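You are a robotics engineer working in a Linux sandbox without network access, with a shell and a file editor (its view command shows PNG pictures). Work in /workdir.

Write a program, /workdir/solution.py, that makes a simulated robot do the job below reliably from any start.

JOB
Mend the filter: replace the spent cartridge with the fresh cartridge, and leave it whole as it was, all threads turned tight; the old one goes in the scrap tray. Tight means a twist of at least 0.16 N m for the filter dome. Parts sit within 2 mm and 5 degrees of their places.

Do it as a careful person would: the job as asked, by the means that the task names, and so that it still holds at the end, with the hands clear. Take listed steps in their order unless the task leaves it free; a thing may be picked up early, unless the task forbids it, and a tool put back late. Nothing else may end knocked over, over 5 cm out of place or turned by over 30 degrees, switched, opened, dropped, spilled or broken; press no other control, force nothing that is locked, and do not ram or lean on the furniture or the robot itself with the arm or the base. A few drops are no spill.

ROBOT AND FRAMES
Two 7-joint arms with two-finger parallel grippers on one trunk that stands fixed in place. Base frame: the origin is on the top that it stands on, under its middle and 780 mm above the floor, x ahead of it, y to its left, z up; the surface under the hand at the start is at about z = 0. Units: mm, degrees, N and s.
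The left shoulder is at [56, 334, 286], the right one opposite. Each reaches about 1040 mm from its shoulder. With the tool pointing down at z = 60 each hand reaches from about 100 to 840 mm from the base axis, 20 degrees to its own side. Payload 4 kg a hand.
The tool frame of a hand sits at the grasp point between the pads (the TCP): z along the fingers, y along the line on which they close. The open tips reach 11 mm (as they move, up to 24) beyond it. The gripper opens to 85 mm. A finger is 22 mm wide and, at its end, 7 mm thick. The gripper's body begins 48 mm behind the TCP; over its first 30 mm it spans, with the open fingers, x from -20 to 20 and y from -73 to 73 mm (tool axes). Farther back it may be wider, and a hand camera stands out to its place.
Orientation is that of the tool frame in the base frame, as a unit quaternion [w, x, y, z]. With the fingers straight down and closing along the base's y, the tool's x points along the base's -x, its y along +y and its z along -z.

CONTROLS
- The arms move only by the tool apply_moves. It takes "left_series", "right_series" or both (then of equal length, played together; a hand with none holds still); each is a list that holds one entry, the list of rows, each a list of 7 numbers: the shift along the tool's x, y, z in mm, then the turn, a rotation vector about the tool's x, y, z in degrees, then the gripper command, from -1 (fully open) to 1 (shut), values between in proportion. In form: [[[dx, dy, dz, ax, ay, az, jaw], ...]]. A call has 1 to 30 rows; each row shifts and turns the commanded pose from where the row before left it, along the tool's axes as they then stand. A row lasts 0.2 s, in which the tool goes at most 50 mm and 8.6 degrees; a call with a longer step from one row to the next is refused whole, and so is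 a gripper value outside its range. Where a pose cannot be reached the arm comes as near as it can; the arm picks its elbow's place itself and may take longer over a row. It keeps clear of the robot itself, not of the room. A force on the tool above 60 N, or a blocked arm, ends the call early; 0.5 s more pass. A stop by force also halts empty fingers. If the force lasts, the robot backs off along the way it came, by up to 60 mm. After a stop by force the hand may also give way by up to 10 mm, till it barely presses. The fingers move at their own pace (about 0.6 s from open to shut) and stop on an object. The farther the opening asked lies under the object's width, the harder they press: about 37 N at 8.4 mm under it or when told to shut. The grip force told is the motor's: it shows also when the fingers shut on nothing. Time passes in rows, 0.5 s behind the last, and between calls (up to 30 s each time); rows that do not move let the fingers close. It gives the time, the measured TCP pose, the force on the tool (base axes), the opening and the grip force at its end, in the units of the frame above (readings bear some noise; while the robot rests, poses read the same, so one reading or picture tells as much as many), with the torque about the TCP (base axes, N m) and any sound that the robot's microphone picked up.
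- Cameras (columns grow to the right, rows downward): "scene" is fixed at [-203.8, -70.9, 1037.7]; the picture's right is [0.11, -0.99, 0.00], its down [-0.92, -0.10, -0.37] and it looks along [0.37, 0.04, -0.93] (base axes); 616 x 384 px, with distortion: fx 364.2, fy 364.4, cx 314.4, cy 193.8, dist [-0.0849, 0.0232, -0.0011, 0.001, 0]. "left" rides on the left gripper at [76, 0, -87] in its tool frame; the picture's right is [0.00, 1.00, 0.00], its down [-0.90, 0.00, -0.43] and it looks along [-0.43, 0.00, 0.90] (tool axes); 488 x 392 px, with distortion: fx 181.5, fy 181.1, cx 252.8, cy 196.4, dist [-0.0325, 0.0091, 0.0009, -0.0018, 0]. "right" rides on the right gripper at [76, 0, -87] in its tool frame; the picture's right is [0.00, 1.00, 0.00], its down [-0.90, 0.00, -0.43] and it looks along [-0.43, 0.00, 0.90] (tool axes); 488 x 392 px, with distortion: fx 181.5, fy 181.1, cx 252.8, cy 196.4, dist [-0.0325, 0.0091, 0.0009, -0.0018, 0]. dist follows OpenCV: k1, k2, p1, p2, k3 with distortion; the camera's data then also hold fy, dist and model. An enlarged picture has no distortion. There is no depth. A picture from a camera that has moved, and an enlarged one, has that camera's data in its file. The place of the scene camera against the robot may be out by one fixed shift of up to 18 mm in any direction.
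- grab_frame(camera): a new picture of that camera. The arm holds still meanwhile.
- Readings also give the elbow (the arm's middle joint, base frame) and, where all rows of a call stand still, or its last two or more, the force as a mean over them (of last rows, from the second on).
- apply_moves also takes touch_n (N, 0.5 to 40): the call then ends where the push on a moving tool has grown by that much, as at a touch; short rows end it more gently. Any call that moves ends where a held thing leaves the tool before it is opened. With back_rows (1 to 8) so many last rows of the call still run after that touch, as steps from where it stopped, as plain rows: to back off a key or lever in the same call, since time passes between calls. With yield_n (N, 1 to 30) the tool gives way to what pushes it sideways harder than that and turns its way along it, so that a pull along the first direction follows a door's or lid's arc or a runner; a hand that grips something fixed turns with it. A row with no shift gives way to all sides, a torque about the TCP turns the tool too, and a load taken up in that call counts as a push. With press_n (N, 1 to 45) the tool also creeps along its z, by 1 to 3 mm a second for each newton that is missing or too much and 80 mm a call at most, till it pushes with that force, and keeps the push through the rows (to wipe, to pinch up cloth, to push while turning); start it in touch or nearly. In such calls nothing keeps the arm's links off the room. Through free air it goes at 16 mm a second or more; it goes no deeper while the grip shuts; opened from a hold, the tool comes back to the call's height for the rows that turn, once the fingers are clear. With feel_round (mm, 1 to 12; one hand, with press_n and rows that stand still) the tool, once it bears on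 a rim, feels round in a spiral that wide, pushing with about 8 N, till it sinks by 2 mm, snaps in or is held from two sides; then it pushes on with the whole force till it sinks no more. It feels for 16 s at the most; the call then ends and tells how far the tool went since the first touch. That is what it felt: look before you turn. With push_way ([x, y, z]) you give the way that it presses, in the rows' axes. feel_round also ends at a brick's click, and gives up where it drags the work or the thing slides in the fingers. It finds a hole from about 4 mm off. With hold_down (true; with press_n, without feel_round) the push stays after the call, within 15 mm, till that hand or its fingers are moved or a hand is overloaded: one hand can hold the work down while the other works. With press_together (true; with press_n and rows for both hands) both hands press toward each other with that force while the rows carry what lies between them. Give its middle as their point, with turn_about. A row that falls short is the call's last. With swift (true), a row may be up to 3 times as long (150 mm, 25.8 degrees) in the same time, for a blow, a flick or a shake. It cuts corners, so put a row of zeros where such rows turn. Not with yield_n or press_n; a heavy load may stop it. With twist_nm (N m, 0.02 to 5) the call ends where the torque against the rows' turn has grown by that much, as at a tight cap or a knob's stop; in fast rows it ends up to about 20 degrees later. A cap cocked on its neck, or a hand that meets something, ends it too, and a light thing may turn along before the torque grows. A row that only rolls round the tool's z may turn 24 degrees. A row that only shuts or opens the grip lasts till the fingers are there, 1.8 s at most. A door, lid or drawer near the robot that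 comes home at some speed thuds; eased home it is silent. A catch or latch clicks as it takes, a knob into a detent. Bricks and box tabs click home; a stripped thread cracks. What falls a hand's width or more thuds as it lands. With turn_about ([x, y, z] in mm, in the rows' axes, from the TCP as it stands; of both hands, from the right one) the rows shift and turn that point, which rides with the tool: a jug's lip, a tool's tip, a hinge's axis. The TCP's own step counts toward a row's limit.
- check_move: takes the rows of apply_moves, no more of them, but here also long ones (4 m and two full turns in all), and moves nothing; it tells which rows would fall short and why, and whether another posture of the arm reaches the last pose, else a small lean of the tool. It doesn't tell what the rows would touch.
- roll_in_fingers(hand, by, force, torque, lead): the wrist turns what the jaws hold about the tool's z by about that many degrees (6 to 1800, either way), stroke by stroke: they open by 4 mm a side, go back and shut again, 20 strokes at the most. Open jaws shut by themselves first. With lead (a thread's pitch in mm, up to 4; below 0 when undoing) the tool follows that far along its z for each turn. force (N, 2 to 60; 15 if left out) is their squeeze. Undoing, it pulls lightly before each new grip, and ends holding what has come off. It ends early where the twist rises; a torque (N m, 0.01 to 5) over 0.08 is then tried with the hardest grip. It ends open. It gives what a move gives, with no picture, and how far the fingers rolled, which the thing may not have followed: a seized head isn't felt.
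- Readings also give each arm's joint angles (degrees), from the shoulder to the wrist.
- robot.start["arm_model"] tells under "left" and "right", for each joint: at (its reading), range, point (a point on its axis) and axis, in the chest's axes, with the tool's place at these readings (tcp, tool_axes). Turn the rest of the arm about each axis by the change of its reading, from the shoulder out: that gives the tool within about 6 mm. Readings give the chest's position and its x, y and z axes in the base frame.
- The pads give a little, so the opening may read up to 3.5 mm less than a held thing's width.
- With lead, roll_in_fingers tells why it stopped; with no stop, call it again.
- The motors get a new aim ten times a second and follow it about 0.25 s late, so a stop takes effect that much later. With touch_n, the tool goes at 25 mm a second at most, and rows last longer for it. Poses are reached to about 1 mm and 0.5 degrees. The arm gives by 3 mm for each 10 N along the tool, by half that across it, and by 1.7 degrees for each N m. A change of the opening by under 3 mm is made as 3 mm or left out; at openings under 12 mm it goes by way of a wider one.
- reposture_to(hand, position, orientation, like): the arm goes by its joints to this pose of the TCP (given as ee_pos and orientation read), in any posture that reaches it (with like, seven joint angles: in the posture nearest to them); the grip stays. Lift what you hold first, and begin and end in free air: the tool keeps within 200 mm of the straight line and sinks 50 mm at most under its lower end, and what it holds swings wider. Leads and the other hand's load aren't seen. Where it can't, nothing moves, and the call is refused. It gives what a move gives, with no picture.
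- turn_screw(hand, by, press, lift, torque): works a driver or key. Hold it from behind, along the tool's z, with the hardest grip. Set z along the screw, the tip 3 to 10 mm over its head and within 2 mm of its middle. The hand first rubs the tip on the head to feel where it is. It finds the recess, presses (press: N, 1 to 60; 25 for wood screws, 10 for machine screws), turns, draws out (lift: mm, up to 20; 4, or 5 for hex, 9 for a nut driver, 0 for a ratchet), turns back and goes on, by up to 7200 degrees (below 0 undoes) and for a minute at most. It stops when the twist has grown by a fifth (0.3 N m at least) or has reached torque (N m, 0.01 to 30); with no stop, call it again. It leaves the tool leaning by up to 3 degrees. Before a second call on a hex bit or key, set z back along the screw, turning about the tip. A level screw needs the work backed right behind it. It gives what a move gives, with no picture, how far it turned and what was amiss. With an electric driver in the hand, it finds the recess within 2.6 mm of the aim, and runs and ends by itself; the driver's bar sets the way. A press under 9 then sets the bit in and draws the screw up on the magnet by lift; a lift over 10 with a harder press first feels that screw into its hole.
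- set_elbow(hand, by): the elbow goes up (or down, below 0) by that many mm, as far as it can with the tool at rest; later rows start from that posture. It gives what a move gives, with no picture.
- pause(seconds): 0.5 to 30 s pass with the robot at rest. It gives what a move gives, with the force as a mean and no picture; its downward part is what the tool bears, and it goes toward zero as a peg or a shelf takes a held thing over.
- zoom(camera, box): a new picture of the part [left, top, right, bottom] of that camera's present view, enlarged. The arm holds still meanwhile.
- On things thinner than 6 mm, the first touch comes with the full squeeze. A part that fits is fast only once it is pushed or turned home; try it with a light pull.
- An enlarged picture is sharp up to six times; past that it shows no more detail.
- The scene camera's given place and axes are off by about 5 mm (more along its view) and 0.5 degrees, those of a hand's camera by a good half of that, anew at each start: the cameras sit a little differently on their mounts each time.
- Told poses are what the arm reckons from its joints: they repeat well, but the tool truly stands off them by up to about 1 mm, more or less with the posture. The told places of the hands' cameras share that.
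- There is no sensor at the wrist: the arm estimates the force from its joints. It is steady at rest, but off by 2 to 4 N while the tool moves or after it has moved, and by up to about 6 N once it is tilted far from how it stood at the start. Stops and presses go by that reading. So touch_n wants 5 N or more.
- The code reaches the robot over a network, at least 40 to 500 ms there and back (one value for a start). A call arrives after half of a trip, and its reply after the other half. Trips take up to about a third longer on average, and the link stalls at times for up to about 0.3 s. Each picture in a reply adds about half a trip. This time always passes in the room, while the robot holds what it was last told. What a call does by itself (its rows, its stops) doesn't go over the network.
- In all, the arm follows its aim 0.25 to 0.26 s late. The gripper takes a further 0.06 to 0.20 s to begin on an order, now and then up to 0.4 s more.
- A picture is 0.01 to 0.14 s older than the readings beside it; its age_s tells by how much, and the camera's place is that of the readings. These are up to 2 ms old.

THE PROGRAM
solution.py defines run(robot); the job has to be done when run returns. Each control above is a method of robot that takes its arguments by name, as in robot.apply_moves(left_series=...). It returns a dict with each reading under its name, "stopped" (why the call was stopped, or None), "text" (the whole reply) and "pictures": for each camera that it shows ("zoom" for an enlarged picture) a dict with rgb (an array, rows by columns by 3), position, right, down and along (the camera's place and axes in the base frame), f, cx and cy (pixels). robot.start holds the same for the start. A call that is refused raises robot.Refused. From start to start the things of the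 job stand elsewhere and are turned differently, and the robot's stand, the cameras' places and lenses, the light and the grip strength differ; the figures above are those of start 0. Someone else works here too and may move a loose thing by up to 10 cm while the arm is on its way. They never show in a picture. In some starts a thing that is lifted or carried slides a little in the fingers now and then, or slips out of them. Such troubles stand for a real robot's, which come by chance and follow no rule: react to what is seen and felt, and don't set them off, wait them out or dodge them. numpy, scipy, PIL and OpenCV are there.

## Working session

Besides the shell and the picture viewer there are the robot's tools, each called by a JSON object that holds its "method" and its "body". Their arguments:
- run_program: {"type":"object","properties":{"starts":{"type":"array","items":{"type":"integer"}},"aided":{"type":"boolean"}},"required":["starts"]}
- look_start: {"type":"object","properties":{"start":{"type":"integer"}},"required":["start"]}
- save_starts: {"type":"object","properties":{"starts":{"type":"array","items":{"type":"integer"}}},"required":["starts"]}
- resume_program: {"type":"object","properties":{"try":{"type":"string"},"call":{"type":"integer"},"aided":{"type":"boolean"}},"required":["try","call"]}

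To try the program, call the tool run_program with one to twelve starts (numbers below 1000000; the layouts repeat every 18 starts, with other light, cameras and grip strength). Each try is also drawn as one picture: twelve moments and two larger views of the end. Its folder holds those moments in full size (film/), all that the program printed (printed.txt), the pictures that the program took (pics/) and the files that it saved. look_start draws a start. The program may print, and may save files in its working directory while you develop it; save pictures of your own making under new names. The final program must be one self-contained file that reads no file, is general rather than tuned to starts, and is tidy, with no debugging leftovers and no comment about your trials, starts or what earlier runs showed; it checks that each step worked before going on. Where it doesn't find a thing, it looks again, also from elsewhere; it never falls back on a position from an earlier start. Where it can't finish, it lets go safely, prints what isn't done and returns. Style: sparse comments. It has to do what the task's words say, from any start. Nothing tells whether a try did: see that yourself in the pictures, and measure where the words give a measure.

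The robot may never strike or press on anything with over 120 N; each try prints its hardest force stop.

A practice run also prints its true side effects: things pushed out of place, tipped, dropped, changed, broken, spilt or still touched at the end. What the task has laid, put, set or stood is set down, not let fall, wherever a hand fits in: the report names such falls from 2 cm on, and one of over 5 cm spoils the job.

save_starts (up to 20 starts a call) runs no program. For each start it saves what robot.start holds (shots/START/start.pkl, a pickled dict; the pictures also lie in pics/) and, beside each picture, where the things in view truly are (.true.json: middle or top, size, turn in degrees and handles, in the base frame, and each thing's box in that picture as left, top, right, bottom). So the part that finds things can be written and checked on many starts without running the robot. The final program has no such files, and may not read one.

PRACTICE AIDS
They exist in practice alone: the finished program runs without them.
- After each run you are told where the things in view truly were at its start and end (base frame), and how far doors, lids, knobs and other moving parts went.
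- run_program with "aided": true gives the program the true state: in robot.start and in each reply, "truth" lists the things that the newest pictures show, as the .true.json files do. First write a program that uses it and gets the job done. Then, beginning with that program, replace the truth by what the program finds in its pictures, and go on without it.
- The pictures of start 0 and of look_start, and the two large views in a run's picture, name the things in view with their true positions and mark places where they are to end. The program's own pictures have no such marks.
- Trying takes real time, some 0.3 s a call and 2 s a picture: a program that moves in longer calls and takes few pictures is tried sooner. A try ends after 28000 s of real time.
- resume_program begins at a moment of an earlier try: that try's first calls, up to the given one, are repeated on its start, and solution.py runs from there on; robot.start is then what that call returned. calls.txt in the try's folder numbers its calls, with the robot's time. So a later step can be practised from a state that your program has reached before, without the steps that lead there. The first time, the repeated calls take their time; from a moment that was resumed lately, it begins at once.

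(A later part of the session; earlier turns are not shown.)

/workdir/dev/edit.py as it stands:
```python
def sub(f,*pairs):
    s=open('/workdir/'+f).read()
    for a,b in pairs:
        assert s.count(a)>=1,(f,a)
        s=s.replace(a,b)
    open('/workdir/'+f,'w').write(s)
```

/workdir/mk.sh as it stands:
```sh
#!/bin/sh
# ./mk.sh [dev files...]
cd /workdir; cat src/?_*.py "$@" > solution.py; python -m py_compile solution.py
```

```bash
cd /workdir && cat src/f_job.py; cat dev/hooks.py
```

```text
# ---- the job ----

LOOKOUTS = [(130, 0, 300, 0), (130, -110, 270, 50), (130, 110, 270, -50), (170, -60, 250, -70), (170, 60, 250, 70),
            (320, 0, 320, 0), (320, -220, 320, 0), (320, 220, 320, 0), (500, 0, 320, 0)]


class Job(Bench):
    def __init__(self, robot):
        super().__init__()
        self.arms, self.arm = (Arm(robot, 'right'), Arm(robot, 'left')), None
        self.threaded, self.tight = True, False
        self.home = self.closed_top = self.pivot = self.grip_height = None

    # getting about

    def travel(self, goal):
        arm = self.arm
        route = self.route(arm, arm.aim, goal, arm.load)
        if route is None:
            raise Trouble(f'the {arm.side} hand has no free way')
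        for pose in route:
            if np.abs(pose - arm.aim).max() > 1:
                arm.go(pose, 20 if arm.load else 35)

    def use(self, arm):
        """Bring one arm in over the work, with the other parked out of its way."""
        if arm is not self.arm:
            if self.arm:
                self.travel(plumb(LOOKOUTS[0], *LOOKOUTS[0][2:]))
            other = self.arms[arm is self.arms[0]]
            other.swing((450, 470 * other.sign, 380), (-20, 14, 0, 74, 0, 92, 20))
            self.arm = None
            arm.swing((150, 0, 380), (70, 5, 0, 88, 0, 87, -74))
            self.arm = arm
        if not arm.calibrated and self.base.known and self.stroke(arm):
            self.calibrate()

    def each_arm(self):
        return sorted(self.arms, key=lambda arm: arm is not self.arm)

    # looking

    def overview(self):
        view = self.arm.look()
        self.counter.add(view, view.tcp + 25 * axes(self.arm.aim)[:, 2])
        return view

    def overviews(self):
        """Views of the counter, from one place after another."""
        for arm in self.each_arm():
            self.use(arm)
            for x, y, z, heading in LOOKOUTS:
                pose = plumb((x, y), z, heading)
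                route = self.route(arm, arm.aim, pose, None)
                if route and arm.reaches(route):
                    self.travel(pose)
                    yield self.overview()

    def calibrate(self):
        """Find how the camera sits on the hand, from views all round the base."""
        arm, base, views = self.arm, self.base, []
        low, high = self.stroke(arm)
        for z, heading in ((290, low), (185, low), (185, (low + high) / 2), (185, high), (290, high)):
            self.travel(plumb(base.centre, z, heading))
            views.append(arm.look(base.at(base.PLATE), 85))
        if not base.fit(views, base.centre, 15, arm.told_mount):
            raise Trouble('the filter base is not where it was seen')
        arm.mount, arm.calibrated = views[0].mount, True
        self.restack()

    def find_base(self):
        base, self.home = self.base, None
        for view in self.overviews():
            tried = []
            for _, centre, _ in base.guesses(view, view.tcp * [1, 1, 0], 300, 2.5):
                if len(tried) < 3 and all(apart(centre, other) > 30 for other in tried):
                    tried.append(centre)
                    if base.fit([self.arm.look(centre + UP * base.PLATE, 85)], centre, 8):
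                        self.restack()
                        self.tray.find(view, base)
                        return
        raise Trouble('the filter base is not to be seen')

    def check_base(self):
        """Measure the base anew, and tell how far it has moved and turned."""
        base = self.base
        centre, yaw = base.centre, base.yaw
        if not base.fit([self.arm.look(base.at(base.PLATE), 80)], centre, 6):
            raise Trouble('the filter base is not where it was seen')
        self.restack()
        return apart(base.centre, centre), base.yaw - yaw

    def restack(self):
        for part, z in zip(self.stack, self.base.SEATS):
            part.place(self.base.at(self.base.SEAL if part is self.dome and self.threaded else z))

    def find_tray(self):
        if not any(self.tray.find(view, self.base) for view in self.overviews()):
            raise Trouble('the scrap tray is not to be seen')

    def floors(self, point):
        return (self.tray.FLOOR,) if self.tray.holds(point, 0) else (0., self.base.PLATE)

    def sight(self, part, foot, axis, seated=False):
        """A close look for the part near a place: the score, and the foot and axis that fit best."""
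        middle = foot + axis * part.height / 2
        view = self.arm.look(middle, .45 * part.height + 22)
        upright = tilt(axis) < 8
        ways = [UP] if upright else [turn(UP * a) @ axis for a in range(-12, 13, 4)]
        above = self.base.NECK + 1 if seated and part is not self.dome else -np.inf
        fits = [(0., foot, axis)]
        for floor in (foot[2],) if seated else self.floors(middle):
            for _, guess, way in part.guesses(view, middle, 9, 1.2, ways, (floor,))[:1]:
                score, found, way = part.refine(view, guess, way, (10, .5, .3 if upright else 3), above)
                way = UP if upright else way
                fits.append((score, np.r_[found[:2], floor + part.lift(way)], way))
        return max(fits, key=lambda fit: fit[0])

    def sits(self, part, seat):
        """Whether the part is seen standing on a seat of the filter."""
        score, foot, _ = self.sight(part, seat, UP, seated=True)
        if score > part.match and apart(foot, seat) < 2.5:
            part.place(foot)
            return True
        return False

    def search(self, part):
        """Find a part that is standing or lying somewhere on the counter."""
        lying = [turn(level(a) * angle) @ UP for angle in part.tilts for a in np.arange(0, 360, 15.)]
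        for view in self.overviews():
            centre = np.r_[view.tcp[:2], part.height / 2]
            fits = []
            for ways in ([UP], lying):
                guesses = part.guesses(view, centre, 300, 2.5, ways, (0, self.base.PLATE))
                fits += [self.sight(part, foot, axis) for foot, axis in islice(self.distinct(part, view, guesses), 3)]
                score, foot, axis = max(fits, key=lambda fit: fit[0], default=(0, None, None))
                if score > part.match + (.15 if len(ways) == 1 else 0):
                    return part.place(foot, axis)
        raise Trouble(f'the {part.name} is not to be seen')

    def distinct(self, part, view, guesses):
        """The guesses that are worth a closer look, and are neither another part nor an earlier guess."""
        taken = []
        for score, foot, axis in guesses:
            middle = foot + axis * part.height / 2
            pixel = view.project(middle)
            if score < max(.3, .7 * guesses[0][0] - .2):
                return
            if any(np.linalg.norm(pixel - p) < 15 * view.scale(middle) and axis @ a > .7 for p, a in taken):
                continue
            if not any(other.known and other.hides(middle[None], view.eye, other.foot, other.axis, 3)[0] for other in self.parts):
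                taken.append((pixel, axis))
                yield foot, axis

    def look_in_hand(self):
        """Correct the load's place in the fingers, where it has slid."""
        arm, load, part = self.arm, self.arm.load, self.arm.load.part
        foot, axis = load.at(arm.pose)
        view = arm.look(foot + axis * part.height / 2, .3 * part.height + 24)
        above = self.base.NECK + 1 if part is not self.dome and apart(foot, self.base.centre) < 10 else -np.inf
        foot, axis = load.at(arm.pose)
        fits = [part.refine(view, foot + slide * axis, axis, (1.5, 4, 2), above) for slide in (0, -6, 6)]
        score, found, way = max(fits, key=lambda fit: fit[0])
        if score > .6 * part.match:
            shift = found + way * part.hold - foot - axis * part.hold
            across = shift - (shift @ axis) * axis
            way = way if way @ axis < np.cos(np.radians(3)) else axis
            held = foot + axis * part.hold + shift - across * (np.linalg.norm(across) < 2)
            load.fix(held - way * part.hold, way, arm.pose)

    def over_filter(self):
        """Put a hand that can turn the dome above the filter, and give the headings of its stroke."""
        arm = next((arm for arm in self.each_arm() if self.stroke(arm)), None)
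        if arm is None:
            raise Trouble('neither hand has room to turn the dome')
        self.use(arm)
        low, high = self.stroke(arm)
        self.travel(plumb(self.base.centre, 195, np.clip(arm.aim[5], low + 40, high - 40)))
        self.check_base()
        return low, high

    def take_stock(self):
        """See what the filter holds after a mishap."""
        self.over_filter()
        self.arm.grip(85)
        while self.stack and not self.threaded and not self.sits(self.stack[-1], self.stack[-1].foot):
            self.stack.pop().known = False
        for part in ((self.spent, self.fresh), (self.screen,), (self.dome,), ())[len(self.stack)]:
            if not part.known and self.sits(part, self.base.at(self.base.SEATS[len(self.stack)])):
                self.stack.append(part)
                break

    # carrying

    def plan(self, part, goal):
        """Choose an arm and a grasp. What can't go straight to its goal is first stood up near the filter."""
        goals = (ASIDE,) if goal == ASIDE or goal == SEAT and tilt(part.axis) > 40 else (goal, ASIDE)
        for goal in goals:
            offers = [(arm, self.plans(arm, part, goal)) for arm in self.arms]
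            for _, arm, plans in cheapest((plans[0][0] + 8 * (arm is not self.arm), arm, plans) for arm, plans in offers if plans):
                self.use(arm)
                for _, grasp, load, rest in plans[:15]:
                    lifted = self.raised(grasp, load)
                    there = self.route(arm, arm.aim, self.hover(grasp, part), None)
                    on = self.route(arm, lifted, self.raised(rest, load), load)
                    if there and on and arm.reaches(there + [grasp, lifted] + on + [rest]):
                        return goal, grasp, load
        raise Trouble(f'neither hand can take the {part.name}')

    def approach(self, part, goal):
        """Bring the open hand over the part, as it is seen from there."""
        for _ in range(3):
            chosen, grasp, load = self.plan(part, goal)
            self.arm.opening = load.width + SLACK
            self.travel(self.hover(grasp, part))
            if part in self.stack:
                self.check_base()
            foot, axis = load.at(grasp)
            score, found, way = self.sight(part, foot, axis, part in self.stack)
            if score < part.match:
                break
            part.place(found, way)
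            if np.linalg.norm(found - foot) < 8:
                grasp[5] += wrap(bearing(way) - bearing(axis)) if tilt(way) > 8 else 0
                return chosen, shifted(grasp, found - load.at(grasp)[0]), load
        if part not in self.stack:
            part.known = False
        raise Trouble(f'the {part.name} is not where it was seen')

    def take(self, part, goal):
        goal, grasp, load = self.approach(part, goal)
        arm, seated = self.arm, part in self.stack
        arm.settle(self.hover(grasp, part))
        met = arm.feel(grasp, 10, 5)
        if not met:
            arm.settle(grasp)
        if met or abs(arm.grip(0) - load.width) > 5:
            part.known = seated
            raise Trouble(f'the fingers missed the {part.name}')
        if seated:
            self.stack.pop()
            self.check_base()
        arm.load, part.known = load, False
        arm.go(shifted(arm.aim, 7 * UP), 3)
        if part is self.dome and seated and self.check_base()[0] > 2:
            arm.go(grasp, 3)
            arm.load, self.threaded = None, True
            self.stack.append(part)
            raise Trouble('the dome still holds on to the base')
        return goal

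    def lower(self, site, heading, goal):
        """Set the load down by touch; at a seat, feel round for the way in."""
        arm, load = self.arm, self.arm.load
        nudges = [0 * UP] * 2
        if goal == SEAT:
            nudges += [r * level(heading + a + 20 * r) for r in (1.5, 3) for a in (0., 180., 60., 240., 120., 300.)]
        for nudge in nudges:
            rest = load.resting(site + nudge, heading)
            arm.settle(np.r_[rest[:2], max(arm.aim[2], rest[2] + 22), rest[3:]])
            if arm.aim[2] > rest[2] + 35 and not arm.feel(shifted(rest, 22 * UP), 8, 5):
                arm.settle(arm.aim)
            met = arm.feel(shifted(rest, -10 * UP), 6, 2.5)
            self.look_in_hand()
            if met and load.bottom(arm.pose) - site[2] < 3 + load.part.height / 30:
                return
            arm.go(shifted(arm.aim, 6 * UP), 6)
        if goal == ASIDE:
            self.counter.block(site)
        raise Trouble(f'the {load.part.name} did not go down to its place')

    def let_go(self):
        arm, load = self.arm, self.arm.load
        arm.load = None
        arm.grip(min(max(arm.opening, arm['finger_gap'] + SLACK * (arm.opening == 0)), 85))
        if load:
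            load.part.place(*load.at(arm.pose))
        arm.go(self.hover(arm.aim, load.part) if load else backed(arm.aim, 195), 12)

    def put(self, goal):
        arm, load, part = self.arm, self.arm.load, self.arm.load.part
        arm.go(self.raised(arm.aim, load), 10)
        if goal == ASIDE:
            self.overview()
        for _, site, rest in self.placings(arm, load, goal)[:20]:
            route = self.route(arm, arm.aim, self.raised(rest, load), load)
            if route and arm.reaches(route + [rest]):
                break
        else:
            raise Trouble(f'there is no place for the {part.name}')
        self.travel(route[-1])
        if goal == SEAT:
            self.check_base()
            site = self.base.at(site[2])
        if goal == TRAY:
            view = arm.look(site, 70)
            around = site + 32 * level(rest[5] + np.arange(-70, 71, 10.))
            if view.read(red(view.hsv), view.project(around)).mean() < .4:
                self.tray.known = False
                raise Trouble('the scrap tray is not where it was seen')
        self.look_in_hand()
        self.lower(site, rest[5], goal)
        self.let_go()
        if goal == SEAT:
            self.check_base()
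            if self.sits(part, self.base.at(site[2])):
                return self.stack.append(part)
        else:
            score, foot, axis = self.sight(part, part.foot, part.axis)
            if score > part.match:
                return part.place(foot, axis)
        part.known = False
        raise Trouble(f'the {part.name} is not standing where it was put')

    # the thread

    def feel_top(self):
        """The height at which the shut fingers touch the top of the dome."""
        arm = self.arm
        above = plumb(self.base.centre, 178, arm.aim[5])
        arm.grip(0)
        arm.go(above)
        for _ in range(3):
            met = arm.feel(shifted(above, -24 * UP), 7, 2)
            z = arm.pose[2]
            if not met or z < above[2] - 8:
                break
        arm.go(shifted(above, 17 * UP))
        if not met:
            raise Trouble('the dome is not felt on the base')
        return z

    def grip_dome(self, foot, heading):
        """Take a new grip on the dome, whose foot is at the given height."""
        arm, dome = self.arm, self.dome
        pose = plumb(self.pivot, foot + dome.hold + dome.reach, heading)
        if arm.aim[2] > pose[2] + 30:
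            arm.grip(dome.width + SLACK)
            self.travel(np.r_[pose[:2], 195, pose[3:]])
            if arm.feel(pose, 10, 5):
                raise Trouble('the fingers missed the dome')
        else:
            arm.play([plumb(self.pivot, self.grip_height, arm.aim[5])])
            arm.grip(dome.width + 11)
            arm.go(pose)
        arm.settle(pose)
        self.grip_height = pose[2]
        if abs(arm.grip(0) - dome.width) > 5:
            raise Trouble('the fingers missed the dome')

    def twist(self, by, push, **options):
        """Turn the dome while pressing it down by push (mm), so that the loose base stays put.

        Gives how far the hand turned, how far the base did, and whether the twist ended the turn.
        """
        arm, start, lead = self.arm, self.arm.aim[5], self.base.PITCH / 360
        slack = -np.sign(by) if options else 0
        arm.play([plumb(self.pivot, self.grip_height - push, start + slack)] * 2)
        goal = plumb(self.pivot, self.grip_height - push + by * lead, start + by)
        stopped = arm.play(arm.line(goal, 5, 4 if push > 2 else 8), **options)
        if stopped and not options:
            raise Trouble(stopped)
        self.grip_height += (arm.aim[5] - start) * lead
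        return arm.aim[5] - start, self.check_base()[1], stopped

    def realign(self):
        """If the base has turned along, take the weight off it and bring it back by the tight dome."""
        for _ in range(3):
            centre, yaw = self.home
            if abs(yaw - self.base.yaw) < 3.5 and apart(centre, self.base.centre) < 2:
                return
            self.pivot = self.pivot + centre - self.base.centre
            self.twist(yaw - self.base.yaw, -2.5)

    def unscrew(self):
        low, high = self.over_filter()
        arm, base = self.arm, self.base
        self.home, self.pivot, self.tight = self.home or (base.centre, base.yaw), base.centre, False
        self.closed_top = self.closed_top or self.feel_top()
        rise, turned, push = base.SEATS[2] - base.SEAL, 0., 4.
        self.grip_dome(base.SEAL, low)
        while turned < 360 * rise / base.PITCH + 175:
            if arm.aim[5] > high - 5:
                self.grip_dome(base.SEAL + min(turned * base.PITCH / 360, rise), low)
            went, followed, _ = self.twist(min(10 + 2 * turned, 90, high - arm.aim[5]), push)
            if followed > 3:
                self.realign()
                push += 3
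                if push > 10:
                    raise Trouble('the dome will not come loose')
            else:
                turned += went
                push = 1.5 if turned > 90 else push
        self.threaded = False
        self.restack()
        self.let_go()

    def screw_on(self):
        """The dome is tight when the base, pressed onto the counter, begins to turn with it."""
        low, high = self.over_filter()
        arm, base = self.arm, self.base
        self.home, self.pivot, self.threaded = self.home or (base.centre, base.yaw), base.centre, True
        turned, probes = 0., 0
        self.grip_dome(base.SEATS[2], high)
        while turned < 1440:
            if arm.aim[5] < low + 5:
                self.grip_dome(max(base.SEATS[2] - turned * base.PITCH / 360, base.SEAL), high)
            if probes:
                went, followed, _ = self.twist(-3.5, 4.5)
                probes -= 1
                if followed < -1.1:
                    break
            else:
                went, followed, stopped = self.twist(max(-30, low - arm.aim[5]), 4, twist_nm=.2)
                probes = 3 if stopped or followed < -1.1 else 0
            turned -= min(went, -1)
        self.realign()
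        self.let_go()
        self.tight = turned < 1440 and self.feel_top() < self.closed_top + 2.5
        if not self.tight:
            self.unscrew()
            self.put(self.take(self.dome, ASIDE))
            raise Trouble('the dome did not run down its thread')

    # the order of work

    def step(self):
        """Do what comes next. True once all is done and seen to be so."""
        order = [self.fresh, self.screen, self.dome]
        lost = [part for part in self.parts if not part.known]
        if not self.base.known:
            self.find_base()
            self.take_stock()
        elif not self.tray.known:
            self.find_tray()
        elif lost:
            self.search(lost[0])
        elif self.stack != order[:len(self.stack)]:
            top = self.stack[-1]
            if self.threaded:
                self.unscrew()
            self.put(self.take(top, TRAY if top is self.spent else ASIDE))
        elif not self.in_tray(self.spent):
            self.put(self.take(self.spent, TRAY))
        elif self.stack != order:
            self.put(self.take(order[len(self.stack)], SEAT))
        elif not self.tight:
            self.screw_on()
        else:
            self.find_tray()
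            score, foot, axis = self.sight(self.spent, self.spent.foot, self.spent.axis)
            self.spent.foot, self.spent.axis, self.spent.known = foot, axis, score > .8 * self.spent.match
            return self.in_tray(self.spent)
        return False

    def recover(self):
        if self.arm and self.arm.load:
            self.put(ASIDE)
        elif self.arm:
            self.let_go()
        if self.base.known:
            self.take_stock()

    def give_up(self):
        try:
            if self.arm and self.arm.load:
                self.arm.feel(shifted(self.arm.aim, -UP * (self.arm.load.bottom(self.arm.aim) + 10)), 6, 2.5)
            if self.arm:
                self.let_go()
        except Trouble as trouble:
            print(trouble)
        left = [(self.in_tray(self.spent), 'the spent cartridge is not in the tray'),
                (self.fresh in self.stack, 'the fresh cartridge is not in the filter'),
                (self.fresh in self.stack and self.screen in self.stack, 'the brass screen is not on the fresh cartridge'),
                (self.tight, 'the dome is not screwed back on')]
        print('Not done:', '; '.join(text for done, text in left if not done) or 'the last check')


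def run(robot):
    job, troubles, pending = Job(robot), 0, False
    for _ in range(60):
        try:
            if pending:
                job.recover()
                pending = False
            if job.step():
                print('Done: the fresh cartridge is in, the dome is tight, and the spent cartridge is in the tray.')
                return
        except Trouble as trouble:
            print(f'Setback: {trouble}')
            troubles, pending = troubles + 1, True
            if troubles > 12:
                break
    job.give_up()


# ======== development hooks ========
import pickle, traceback, time as _time
_OUT=open('log.txt','w'); LOG=[]; T={}; _J=[None]; _depth=[0]
np.set_printoptions(suppress=True,linewidth=200)
def _now():
    j=_J[0]; return max(a.reply.get('time_s',0) for a in j.arms) if j else 0
def note(*a): _OUT.write(f'{_now():5.0f} '+'  '*_depth[0]+' '.join(str(x) for x in a)+'\n'); _OUT.flush()
def _f(x):
    if isinstance(x,Part): return x.name.split()[0]
    if isinstance(x,Arm): return x.side
    if isinstance(x,Load): return f'load(slant {x.slant:.0f} foot {np.round(x.foot,1)})'
    if isinstance(x,(View,)): return 'view'
    if isinstance(x,np.ndarray): return str(np.round(x,2 if np.abs(x).max(initial=0)<=1 else 1).tolist())
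    if isinstance(x,(float,np.floating)): return f'{x:.2f}'
    if isinstance(x,(tuple,list)): return '('+', '.join(_f(v) for v in x[:6])+')'
    return str(x)[:60]
def _wrap(cls,name,enter=False,extra=None):
    fn=getattr(cls,name)
    def w(self,*a,**k):
        if enter: note('>',name,*map(_f,a))
        _depth[0]+=1
        try: r=fn(self,*a,**k)
        finally: _depth[0]-=1
        if not enter or r is not None: note('<' if enter else '-',name,*([] if enter else map(_f,a)),'=',_f(r),extra(self,*a) if extra else '')
        return r
    setattr(cls,name,w)
_NAME={'dome':'filter dome','brass screen':'brass screen','spent cartridge':'spent cartridge','fresh cartridge':'fresh cartridge'}
def _true(part):
    t=T.get(_NAME[part.name]); return f"TRUE mid {t['centre']} tilt {t.get('tilt')} foot_z {t['centre'][2]-part.height/2}" if t else ''
for n in ('use','calibrate','find_base','find_tray','search','take_stock','take','put','lower','unscrew','screw_on','recover','realign','let_go','plan','feel_top'):
    if n!='use': _wrap(Job,n,True)
_wrap(Job,'sight',extra=lambda s,p,*a:_true(p))
_wrap(Job,'check_base',extra=lambda s:f"{s.base.score:.2f} {_f(s.base.centre)} {s.base.yaw:.1f} "+(f"TRUE yaw {T['filter base']['yaw']}" if 'filter base' in T else ''))
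_wrap(Job,'look_in_hand',extra=lambda s:f'{_f(s.arm.load)} foot {_f(s.arm.load.at(s.arm.pose)[0])} '+_true(s.arm.load.part))
_wrap(Job,'twist',extra=lambda s,*a:f"z {s.arm.pose[2]:.1f} h {s.arm.pose[5]:.0f} F {s.arm['contact_force'][2]} T {s.arm['wrist_torque'][2]}")
_wrap(Job,'travel',extra=lambda s,*a:f"j {s.arm['joint angles'].astype(int).tolist()}")
_wrap(Job,'stroke') if False else None
_wrap(Arm,'swing',extra=lambda s,*a:f"j {s['joint angles'].astype(int).tolist()} {_f(s.pose)}")
_wrap(Arm,'feel',extra=lambda s,*a:f"{_f(s.pose)} F {s['contact_force'].tolist()}")
_wrap(Base,'fit',extra=lambda s,v,*a:f'{getattr(s,"score",0):.2f} mount {_f(v[0].mount)}') if False else None
_ask=Arm.ask
def _ask2(self,control,**k):
    r=_ask(self,control,**k)
    for t in r.get('truth',[]) or []: T[t['name']]=t
    if control=='check_move' and 'fall short' in r['text']: note('check_move:',r['text'][:200].replace('\n',' '))
    if r.get('sound') or 'heard' in r.get('text',''): note('heard',[l for l in r['text'].split('\n') if 'heard' in l])
    if r.get('stopped') and not ('touch_n' in k or 'twist_nm' in k): note('stopped:',r['stopped'][:150])
    return r
Arm.ask=_ask2
_look=Arm.look
def _look2(self,*a,**k):
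    v=_look(self,*a,**k); p=dict(v.picture); p['rgb']=cv2.imencode('.png',np.asarray(p['rgb'],np.uint8))[1]
    LOG.append(dict(tag='/'.join(f.name for f in traceback.extract_stack()[:-1] if hasattr(Job,f.name)),side=self.side,pic=p,pose=self.pose,mount=self.mount,truth=dict(T),time=_now(),args=a,
                    load=self.load and (self.load.part.name,*self.load.at(self.pose))))
    return v
Arm.look=_look2
_cal=Job.calibrate
def _cal2(self):
    _cal(self); note('mount',self.arm.side,_f(self.arm.mount-self.arm.told_mount),f'{self.base.score:.2f}',_f(self.base.centre),f'{self.base.yaw:.1f}')
Job.calibrate=_cal2
_init=Job.__init__
def _init2(self,robot): _init(self,robot); _J[0]=self
Job.__init__=_init2
_print=print
def print(*a): note('PRINT',*a); _print(f'{_now():.0f}',*[str(x)[:110] for x in a])
_run=run
def epilogue(job): pass
def run(robot):
    try:
        _run(robot); epilogue(_J[0])
    except Exception: note(traceback.format_exc()); _print(traceback.format_exc()[-900:])
    pickle.dump(LOG,open('log.pkl','wb'))
```

```bash
cd /workdir && ls runs | tail -5 && ls runs/019_start19 && awk '/> screw_on/,0' runs/019_start19/log.txt | cut -c1-170 | tail -50; ls dev
```

```text
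017_start19
017_start2
017_start25
018_start19
019_start19
calls.txt
film
film.png
log.pkl
log.txt
pics
printed.txt
solution.py
  700   - twist -3.50 4.50 = (-3.50, 0.01, None) z 105.8 h -105 F 9.7 T -0.02
  715     - check_base = (0.23, -0.01) 0.87 [118.4, -4.1, 0.0] -88.8 TRUE yaw -89.0
  715   - twist -3.50 4.50 = (-3.50, -0.01, None) z 106.4 h 67 F 13.6 T -0.07
  720     - check_base = (0.45, -0.22) 0.79 [118.4, -4.5, 0.0] -89.1 TRUE yaw -89.0
  720   - twist -30 4 = (-30.00, -0.22, None) z 106.2 h 37 F 10.6 T -0.13
  727     - check_base = (0.23, 0.19) 0.91 [118.6, -4.3, 0.0] -88.9 TRUE yaw -89.0
  727   - twist -30 4 = (-30.00, 0.19, None) z 106.1 h 7 F 14.0 T -0.06
  732     - check_base = (0.85, -0.04) 0.85 [118.5, -3.5, 0.0] -88.9 TRUE yaw -89.0
  732   - twist -30 4 = (-30.00, -0.04, None) z 105.9 h -23 F 12.5 T -0.04
  737     - check_base = (0.23, 0.07) 0.90 [118.4, -3.3, 0.0] -88.8 TRUE yaw -89.0
  737   - twist -30 4 = (-30.00, 0.07, None) z 105.6 h -53 F 12.9 T 0.0
  743     - check_base = (0.43, -0.22) 0.98 [118.3, -3.7, 0.0] -89.1 TRUE yaw -89.0
  743   - twist -30 4 = (-30.00, -0.22, None) z 105.3 h -83 F 13.2 T -0.08
  748     - check_base = (0.16, 0.12) 0.97 [118.2, -3.8, 0.0] -88.9 TRUE yaw -89.0
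  748   - twist -26.50 4 = (-26.50, 0.12, None) z 105.3 h -109 F 14.0 T -0.03
  765     - check_base = (0.80, -0.09) 0.81 [118.4, -4.6, 0.0] -89.0 TRUE yaw -89.0
  765   - twist -30 4 = (-30.00, -0.09, None) z 104.6 h 40 F 13.0 T -0.07
  770     - check_base = (0.24, 0.09) 0.85 [118.5, -4.3, 0.0] -88.9 TRUE yaw -89.0
  770   - twist -30 4 = (-30.00, 0.09, None) z 104.4 h 11 F 13.0 T -0.03
  775     - check_base = (1.12, 0.02) 0.87 [118.4, -3.2, 0.0] -88.9 TRUE yaw -89.0
  775   - twist -30 4 = (-30.00, 0.02, None) z 104.2 h -19 F 13.5 T -0.05
  780     - check_base = (0.14, 0.05) 0.92 [118.2, -3.3, 0.0] -88.9 TRUE yaw -89.0
  780   - twist -30 4 = (-30.00, 0.05, None) z 103.9 h -50 F 12.9 T 0.01
  785     - check_base = (0.27, -0.13) 0.98 [118.2, -3.6, 0.0] -89.0 TRUE yaw -89.0
  785   - twist -30 4 = (-30.00, -0.13, None) z 103.6 h -79 F 12.6 T -0.09
  791     - check_base = (0.17, 0.58) 0.97 [118.4, -3.5, 0.0] -88.4 TRUE yaw -88.0
  791   - twist -30 4 = (-20.45, 0.58, stopped in row 8 (left hand): the torque grew by the amount ) z 103.6 h -100 F 1.4 T -0.21
  794     - check_base = (0.06, 0.01) 0.97 [118.4, -3.5, 0.0] -88.4 TRUE yaw -88.0
  794   - twist -3.50 4.50 = (-3.50, 0.01, None) z 103.6 h -103 F 13.6 T 0.15
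  798     - check_base = (0.19, 0.07) 0.97 [118.2, -3.5, 0.0] -88.4 TRUE yaw -88.0
  798   - twist -3.50 4.50 = (-3.50, 0.07, None) z 103.5 h -106 F 13.4 T 0.19
  818     - check_base = (0.22, -0.37) 0.86 [118.2, -3.8, 0.0] -88.7 TRUE yaw -89.0
  818   - twist -3.50 4.50 = (-3.50, -0.37, None) z 103.2 h 68 F 15.0 T 0.23
  821     - check_base = (0.33, 1.14) 0.82 [118.3, -3.5, 0.0] -87.6 TRUE yaw -88.0
  821   - twist -30 4 = (0.02, 1.14, stopped in row 3 (left hand): the torque grew by the amount ) z 103.2 h 67 F 2.1 T -0.2
  825     - check_base = (0.11, 0.06) 0.84 [118.3, -3.6, 0.0] -87.5 TRUE yaw -88.0
  825   - twist -3.50 4.50 = (-3.50, 0.06, None) z 103.1 h 65 F 14.5 T 0.21
  829     - check_base = (0.32, -0.49) 0.85 [118.5, -3.8, 0.0] -88.0 TRUE yaw -88.0
  829   - twist -3.50 4.50 = (-3.50, -0.49, None) z 103.1 h 61 F 13.5 T 0.32
  832     - check_base = (0.99, -3.79) 0.86 [118.8, -4.8, 0.0] -91.8 TRUE yaw -92.0
  832   - twist -3.50 4.50 = (-3.50, -3.79, None) z 103.0 h 57 F 13.0 T 0.34
  832   > realign
  832   > let_go
  837   > feel_top
  842     - feel [118.8, -4.8, 154.0, 0.0, 0.0, 56.6] 7 2 = True [119.0, -4.5, 162.0, 0.1, -0.1, 56.8] F [-0.4, 0.9, 1.9]
  844   < feel_top = 162.00 
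  844 > find_tray
  848   - travel [130.0, 0.0, 300.0, 0.0, 0.0, 0.0] = None j [81, 5, 3, 102, 0, 72, -77]
  850 - sight spent [87.0, 197.9, 4.0] [0.0, 0.0, 1.0] = (0.78, [86.4, 196.9, 4.0], [0.0, 0.0, 1.0]) TRUE mid [86.0, 198.0, 35.0] tilt 0 foot_z 4.0
  850 PRINT Done: the fresh cartridge is in, the dome is tight, and the spent cartridge is in the tray.
cal_exp.py
common.py
edit.py
hooks.py
mounts.pkl
t1.py
t10.py
t11.py
t12.py
t13.py
t14.py
t2.py
t3.py
t4.py
t5.py
t6.py
t7.py
t8.py
t9.py
```

```bash
cd /workdir && cat dev/edit.py && python - <<'E'
import sys; sys.path.insert(0,'dev')
from edit import sub
sub('src/f_job.py',("probes = 3 if stopped","probes = 6 if stopped"))
E
./mk.sh dev/hooks.py
```

```text
def sub(f,*pairs):
    s=open('/workdir/'+f).read()
    for a,b in pairs:
        assert s.count(a)>=1,(f,a)
        s=s.replace(a,b)
    open('/workdir/'+f,'w').write(s)
```

{"method": "run_program", "body": {"starts": [0,2,6,8,15,32], "aided": true}}

```text
start 0: the program ran to its end; ended at 763 s after 631 calls; force stops 0; side effects: none; picture: runs/020_start0/film.png
truly, at the start (base frame, mm): fresh cartridge middle [44.0, -76.0, 31.0], turned -62.0 degrees; filter dome middle [117.0, -5.0, 79.0], turned -90.0 degrees; filter scrap top [87.0, 200.0, 4.0], turned -90.0 degrees; measuring jug middle [560.0, 220.0, 73.0], turned 78.0 degrees; filter leaflet middle [357.0, -245.0, 115.0], turned -90.0 degrees; funnel middle [555.0, 10.0, 63.0], turned -65.0 degrees; rinsing bowl middle [320.0, 220.0, 40.0], turned -90.0 degrees; kitchen scale middle [335.0, 15.0, 9.0], turned -86.0 degrees; cleaner plug middle [648.0, -350.0, 150.0], turned -90.0 degrees; kitchen scale tare button middle [253.0, -46.0, 19.0], slid to -0.0 (shut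 0.0, open 2.0); cleaner cord middle [616.0, -377.0, 36.0]; cleaner lid middle [498.0, -500.0, 124.0], turned to -0.0 degrees (shut 0.0, open 95.0)
truly, at the end (base frame, mm): filter dome middle [118.0, -5.0, 79.0], turned 82.0 degrees; spent cartridge middle [87.0, 207.0, 35.0], turned -113.0 degrees; filter scrap top [87.0, 200.0, 4.0], turned -90.0 degrees; cleaner lid middle [498.0, -500.0, 124.0], turned to -0.0 degrees (shut 0.0, open 95.0); filter base middle [119.0, 6.0, 19.0], turned -93.0 degrees; kitchen scale tare button middle [253.0, -46.0, 19.0], slid to -0.0 (shut 0.0, open 2.0); cleaner plug middle [648.0, -350.0, 150.0], turned -90.0 degrees; bottle cap middle [470.0, -700.0, 143.0], turned -90.0 degrees; cartridge stand middle [97.0, -175.0, 9.0], turned -90.0 degrees; ultrasonic cleaner middle [490.0, -500.0, 61.0], turned -90.0 degrees; kitchen scale middle [335.0, 15.0, 9.0], turned -86.0 degrees; scrap tray middle [87.0, 200.0, 14.0], turned -90.0 degrees; wide tarry glass bowl middle [300.0, -490.0, 27.0], turned -90.0 degrees; monitor plug middle [648.0, -720.0, 150.0], turned -90.0 degrees; bottle of cleaning alcohol middle [470.0, -700.0, 74.0], turned -90.0 degrees; cleaner cord middle [616.0, -377.0, 36.0]
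truly, parts that move: kitchen scale tare button slides from 0 (shut) to 2 (open) mm: -0 at the start, -0 to -0 on the way, -0 at the end; cleaner lid turns from 0 (shut) to 95 (open) degrees: -0 at the start, -0 to -0 on the way, -0 at the end; glass cleaner bottle trigger turns from 0 (shut) to 20 (open) degrees: -0 at the start, -0 to -0 on the way, -0 at the end
390 Setback: the fresh cartridge is not where it was seen
762 Done: the fresh cartridge is in, the dome is tight, and the spent cartridge is in the tray.

start 2: the program ran to its end; ended at 963 s after 696 calls; force stops 0; side effects: none; picture: runs/020_start2/film.png
truly, at the start (base frame, mm): fresh cartridge middle [0.0, -254.0, 31.0], turned -170.0 degrees; filter dome middle [117.0, -5.0, 79.0], turned -90.0 degrees; filter scrap top [87.0, 200.0, 4.0], turned -90.0 degrees; cleaner plug middle [648.0, -350.0, 150.0], turned -90.0 degrees; filter leaflet middle [357.0, -245.0, 115.0], turned -90.0 degrees; cleaner cord middle [616.0, -377.0, 36.0]; cleaner lid middle [498.0, -500.0, 124.0], turned to -0.0 degrees (shut 0.0, open 95.0); measuring jug middle [560.0, 220.0, 73.0], turned 78.0 degrees; funnel middle [555.0, 10.0, 63.0], turned -65.0 degrees; ultrasonic cleaner middle [490.0, -500.0, 61.0], turned -90.0 degrees; rinsing bowl middle [320.0, 220.0, 40.0], turned -90.0 degrees; kitchen scale middle [335.0, 15.0, 9.0], turned -86.0 degrees; cleaner power button middle [402.0, -525.0, 59.0], slid to -0.0 (shut 0.0, open 2.0); kitchen scale tare button middle [253.0, -46.0, 19.0], slid to -0.0 (shut 0.0, open 2.0); tarry glass downstem middle [238.0, -404.0, 8.0], turned -97.0 degrees; wide tarry glass bowl middle [300.0, -490.0, 27.0], turned -90.0 degrees
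truly, at the end (base frame, mm): filter dome middle [117.0, -5.0, 79.0], turned 106.0 degrees; spent cartridge middle [83.0, 199.0, 35.0], turned -52.0 degrees; filter scrap top [87.0, 200.0, 4.0], turned -90.0 degrees; cleaner lid middle [498.0, -500.0, 124.0], turned to -0.0 degrees (shut 0.0, open 95.0); filter base middle [117.0, 6.0, 19.0], turned -91.0 degrees; kitchen scale tare button middle [253.0, -46.0, 19.0], slid to -0.0 (shut 0.0, open 2.0); cleaner plug middle [648.0, -350.0, 150.0], turned -90.0 degrees; bottle cap middle [470.0, -700.0, 143.0], turned -90.0 degrees; cartridge stand middle [97.0, -175.0, 9.0], turned -90.0 degrees; ultrasonic cleaner middle [490.0, -500.0, 61.0], turned -90.0 degrees; kitchen scale middle [335.0, 15.0, 9.0], turned -86.0 degrees; scrap tray middle [87.0, 200.0, 14.0], turned -90.0 degrees; wide tarry glass bowl middle [300.0, -490.0, 27.0], turned -90.0 degrees; monitor plug middle [648.0, -720.0, 150.0], turned -90.0 degrees; bottle of cleaning alcohol middle [470.0, -700.0, 74.0], turned -90.0 degrees; cleaner cord middle [616.0, -377.0, 36.0]
truly, parts that move: cleaner lid turns from 0 (shut) to 95 (open) degrees: -0 at the start, -0 to -0 on the way, -0 at the end; cleaner power button slides from 0 (shut) to 2 (open) mm: -0 at the start, -0 to -0 on the way, -0 at the end; kitchen scale tare button slides from 0 (shut) to 2 (open) mm: -0 at the start, -0 to -0 on the way, -0 at the end; top desk drawer unit drawer slides from 0 (shut) to 405 (open) mm: 0 at the start, 0 to 0 on the way, 0 at the end; glass cleaner bottle trigger turns from 0 (shut) to 20 (open) degrees: -0 at the start, -0 to -0 on the way, -0 at the end
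962 Done: the fresh cartridge is in, the dome is tight, and the spent cartridge is in the tray.

start 6: the program ran to its end; ended at 796 s after 697 calls; force stops 0; side effects: none; picture: runs/020_start6/film.png
truly, at the start (base frame, mm): fresh cartridge middle [181.0, 148.0, 31.0], turned -157.0 degrees; filter dome middle [117.0, -5.0, 79.0], turned -90.0 degrees; filter scrap top [87.0, 200.0, 4.0], turned -90.0 degrees; kitchen scale middle [335.0, 15.0, 9.0], turned -86.0 degrees; kitchen scale tare button middle [253.0, -46.0, 19.0], slid to -0.0 (shut 0.0, open 2.0); funnel middle [555.0, 10.0, 63.0], turned -65.0 degrees; filter leaflet middle [357.0, -245.0, 115.0], turned -90.0 degrees; rinsing bowl middle [320.0, 220.0, 40.0], turned -90.0 degrees; measuring jug middle [560.0, 220.0, 73.0], turned 78.0 degrees; filter base middle [117.0, 6.0, 19.0], turned -90.0 degrees
truly, at the end (base frame, mm): filter dome middle [117.0, -6.0, 79.0], turned 82.0 degrees; spent cartridge middle [90.0, 201.0, 35.0], turned -43.0 degrees; filter scrap top [87.0, 200.0, 4.0], turned -90.0 degrees; filter base middle [118.0, 5.0, 19.0], turned -93.0 degrees; kitchen scale tare button middle [253.0, -46.0, 19.0], slid to -0.0 (shut 0.0, open 2.0); cartridge stand middle [97.0, -175.0, 9.0], turned -90.0 degrees; kitchen scale middle [335.0, 15.0, 9.0], turned -86.0 degrees; scrap tray middle [87.0, 200.0, 14.0], turned -90.0 degrees; rinsing bowl middle [320.0, 220.0, 40.0], turned -90.0 degrees; filter leaflet middle [357.0, -245.0, 115.0], turned -90.0 degrees; measuring jug middle [560.0, 220.0, 73.0], turned 78.0 degrees
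truly, parts that move: kitchen scale tare button slides from 0 (shut) to 2 (open) mm: -0 at the start, -0 to -0 on the way, -0 at the end
796 Done: the fresh cartridge is in, the dome is tight, and the spent cartridge is in the tray.

start 8: the program ran to its end; ended at 885 s after 623 calls; force stops 0; side effects: none; picture: runs/020_start8/film.png
truly, at the start (base frame, mm): fresh cartridge middle [120.0, -260.0, 31.0], turned 79.0 degrees; filter dome middle [117.0, -5.0, 79.0], turned -90.0 degrees; filter scrap top [87.0, 200.0, 4.0], turned -90.0 degrees; cleaner plug middle [648.0, -350.0, 150.0], turned -90.0 degrees; measuring jug middle [560.0, 220.0, 73.0], turned 78.0 degrees; filter leaflet middle [357.0, -245.0, 115.0], turned -90.0 degrees; rinsing bowl middle [320.0, 220.0, 40.0], turned -90.0 degrees; funnel middle [555.0, 10.0, 63.0], turned -65.0 degrees; cleaner lid middle [498.0, -500.0, 124.0], turned to -0.0 degrees (shut 0.0, open 95.0); kitchen scale middle [335.0, 15.0, 9.0], turned -86.0 degrees; cleaner cord middle [616.0, -377.0, 36.0]; ultrasonic cleaner middle [490.0, -500.0, 61.0], turned -90.0 degrees; kitchen scale tare button middle [253.0, -46.0, 19.0], slid to -0.0 (shut 0.0, open 2.0); cleaner power button middle [402.0, -525.0, 59.0], slid to -0.0 (shut 0.0, open 2.0); wide tarry glass bowl middle [300.0, -490.0, 27.0], turned -90.0 degrees; tarry glass downstem middle [238.0, -404.0, 8.0], turned -97.0 degrees
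truly, at the end (base frame, mm): filter dome middle [118.0, -5.0, 79.0], turned 96.0 degrees; spent cartridge middle [83.0, 204.0, 35.0], turned -132.0 degrees; filter scrap top [87.0, 200.0, 4.0], turned -90.0 degrees; cleaner lid middle [498.0, -500.0, 124.0], turned to -0.0 degrees (shut 0.0, open 95.0); filter base middle [119.0, 6.0, 19.0], turned -92.0 degrees; kitchen scale tare button middle [253.0, -46.0, 19.0], slid to -0.0 (shut 0.0, open 2.0); cleaner plug middle [648.0, -350.0, 150.0], turned -90.0 degrees; bottle cap middle [470.0, -700.0, 143.0], turned -90.0 degrees; cartridge stand middle [97.0, -175.0, 9.0], turned -90.0 degrees; ultrasonic cleaner middle [490.0, -500.0, 61.0], turned -90.0 degrees; kitchen scale middle [335.0, 15.0, 9.0], turned -86.0 degrees; scrap tray middle [87.0, 200.0, 14.0], turned -90.0 degrees; wide tarry glass bowl middle [300.0, -490.0, 27.0], turned -90.0 degrees; monitor plug middle [648.0, -720.0, 150.0], turned -90.0 degrees; bottle of cleaning alcohol middle [470.0, -700.0, 74.0], turned -90.0 degrees; cleaner cord middle [616.0, -377.0, 36.0]
truly, parts that move: cleaner lid turns from 0 (shut) to 95 (open) degrees: -0 at the start, -0 to -0 on the way, -0 at the end; kitchen scale tare button slides from 0 (shut) to 2 (open) mm: -0 at the start, -0 to -0 on the way, -0 at the end; cleaner power button slides from 0 (shut) to 2 (open) mm: -0 at the start, -0 to -0 on the way, -0 at the end
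884 Done: the fresh cartridge is in, the dome is tight, and the spent cartridge is in the tray.

start 15: the program ran to its end; ended at 830 s after 679 calls; force stops 0; side effects: none; picture: runs/020_start15/film.png
truly, at the start (base frame, mm): fresh cartridge middle [-4.0, -247.0, 31.0], turned 170.0 degrees; filter dome middle [117.0, -5.0, 79.0], turned -90.0 degrees; filter scrap top [87.0, 200.0, 4.0], turned -90.0 degrees; cleaner plug middle [648.0, -350.0, 150.0], turned -90.0 degrees; filter leaflet middle [357.0, -245.0, 115.0], turned -90.0 degrees; cleaner lid middle [498.0, -500.0, 124.0], turned to -0.0 degrees (shut 0.0, open 95.0); cleaner cord middle [616.0, -377.0, 36.0]; rinsing bowl middle [320.0, 220.0, 40.0], turned -90.0 degrees; kitchen scale middle [335.0, 15.0, 9.0], turned -86.0 degrees; measuring jug middle [560.0, 220.0, 73.0], turned 78.0 degrees; ultrasonic cleaner middle [490.0, -500.0, 61.0], turned -90.0 degrees; cleaner power button middle [402.0, -525.0, 59.0], slid to -0.0 (shut 0.0, open 2.0); funnel middle [555.0, 10.0, 63.0], turned -65.0 degrees; kitchen scale tare button middle [253.0, -46.0, 19.0], slid to -0.0 (shut 0.0, open 2.0); wide tarry glass bowl middle [300.0, -490.0, 27.0], turned -90.0 degrees; tarry glass downstem middle [238.0, -404.0, 8.0], turned -97.0 degrees
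truly, at the end (base frame, mm): filter dome middle [116.0, -4.0, 79.0], turned 94.0 degrees; spent cartridge middle [83.0, 205.0, 35.0], turned -92.0 degrees; filter scrap top [87.0, 200.0, 4.0], turned -90.0 degrees; cleaner lid middle [498.0, -500.0, 124.0], turned to -0.0 degrees (shut 0.0, open 95.0); filter base middle [116.0, 7.0, 19.0], turned -91.0 degrees; kitchen scale tare button middle [253.0, -46.0, 19.0], slid to -0.0 (shut 0.0, open 2.0); cleaner plug middle [648.0, -350.0, 150.0], turned -90.0 degrees; bottle cap middle [470.0, -700.0, 143.0], turned -90.0 degrees; cartridge stand middle [97.0, -175.0, 9.0], turned -90.0 degrees; ultrasonic cleaner middle [490.0, -500.0, 61.0], turned -90.0 degrees; kitchen scale middle [335.0, 15.0, 9.0], turned -86.0 degrees; scrap tray middle [87.0, 200.0, 14.0], turned -90.0 degrees; wide tarry glass bowl middle [300.0, -490.0, 27.0], turned -90.0 degrees; monitor plug middle [648.0, -720.0, 150.0], turned -90.0 degrees; bottle of cleaning alcohol middle [470.0, -700.0, 74.0], turned -90.0 degrees; cleaner cord middle [616.0, -377.0, 36.0]
truly, parts that move: cleaner lid turns from 0 (shut) to 95 (open) degrees: -0 at the start, -0 to -0 on the way, -0 at the end; cleaner power button slides from 0 (shut) to 2 (open) mm: -0 at the start, -0 to -0 on the way, -0 at the end; kitchen scale tare button slides from 0 (shut) to 2 (open) mm: -0 at the start, -0 to -0 on the way, -0 at the end; glass cleaner bottle trigger turns from 0 (shut) to 20 (open) degrees: -0 at the start, -0 to -0 on the way, -0 at the end
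830 Done: the fresh cartridge is in, the dome is tight, and the spent cartridge is in the tray.

start 32: the program ran to its end; ended at 422 s after 313 calls; force stops 0; side effects: none; picture: runs/020_start32/film.png
truly, at the start (base frame, mm): fresh cartridge middle [197.0, -129.0, 31.0], turned -110.0 degrees; filter dome middle [117.0, -5.0, 79.0], turned -90.0 degrees; filter scrap top [87.0, 200.0, 4.0], turned -90.0 degrees; measuring jug middle [560.0, 220.0, 73.0], turned 78.0 degrees; filter leaflet middle [357.0, -245.0, 115.0], turned -90.0 degrees; rinsing bowl middle [320.0, 220.0, 40.0], turned -90.0 degrees; cleaner plug middle [648.0, -350.0, 150.0], turned -90.0 degrees; kitchen scale middle [335.0, 15.0, 9.0], turned -86.0 degrees; funnel middle [555.0, 10.0, 63.0], turned -65.0 degrees; kitchen scale tare button middle [253.0, -46.0, 19.0], slid to -0.0 (shut 0.0, open 2.0); cleaner lid middle [498.0, -500.0, 124.0], turned to -0.0 degrees (shut 0.0, open 95.0); cleaner cord middle [616.0, -377.0, 36.0]; scrap tray middle [87.0, 200.0, 14.0], turned -90.0 degrees; tarry glass downstem middle [238.0, -404.0, 8.0], turned -97.0 degrees; ultrasonic cleaner middle [490.0, -500.0, 61.0], turned -90.0 degrees
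truly, at the end (base frame, mm): fresh cartridge middle [197.0, -129.0, 31.0], turned -110.0 degrees; brass screen middle [187.0, -35.0, 12.0], turned -103.0 degrees; filter dome middle [177.0, 86.0, 59.0], turned 119.0 degrees; spent cartridge middle [87.0, 203.0, 35.0], turned -43.0 degrees; filter scrap top [87.0, 200.0, 4.0], turned -90.0 degrees; scrap tray middle [87.0, 200.0, 14.0], turned -90.0 degrees; filter base middle [117.0, 6.0, 19.0], turned -90.0 degrees; rinsing bowl middle [320.0, 220.0, 40.0], turned -90.0 degrees; kitchen scale tare button middle [253.0, -46.0, 19.0], slid to -0.0 (shut 0.0, open 2.0); kitchen scale middle [335.0, 15.0, 9.0], turned -86.0 degrees; cartridge stand middle [97.0, -175.0, 9.0], turned -90.0 degrees; measuring jug middle [560.0, 220.0, 73.0], turned 78.0 degrees
truly, parts that move: kitchen scale tare button slides from 0 (shut) to 2 (open) mm: -0 at the start, -0 to -0 on the way, -0 at the end; cleaner lid turns from 0 (shut) to 95 (open) degrees: -0 at the start, -0 to -0 on the way, -0 at the end; top desk drawer unit drawer slides from 0 (shut) to 405 (open) mm: 0 at the start, 0 to 0 on the way, 0 at the end
395 Setback: the right arm fell short of its goal
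397 Setback: apply_moves was refused: row 1 steps farther than a row can; nothing moved
399 Setback: apply_moves was refused: row 1 steps farther than a row can; nothing moved
401 Setback: apply_moves was refused: row 1 steps farther than a row can; nothing moved
403 Setback: apply_moves was refused: row 1 steps farther than a row can; nothing moved
405 Setback: apply_moves was refused: row 1 steps farther than a row can; nothing moved
407 Setback: apply_moves was refused: row 1 steps farther than a row can; nothing moved
409 Setback: apply_moves was refused: row 1 steps farther than a row can; nothing moved
411 Setback: apply_moves was refused: row 1 steps farther than a row can; nothing moved
413 Setback: apply_moves was refused: row 1 steps farther than a row can; nothing moved
415 Setback: apply_moves was refused: row 1 steps farther than a row can; nothing moved
417 Setback: apply_moves was refused: row 1 steps farther than a row can; nothing moved
419 Setback: apply_moves was refused: row 1 steps farther than a row can; nothing moved
421 apply_moves was refused: row 1 steps farther than a row can; nothing moved
421 Not done: the fresh cartridge is not in the filter; the brass screen is not on the fresh cartridge; the dome is not scre
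```

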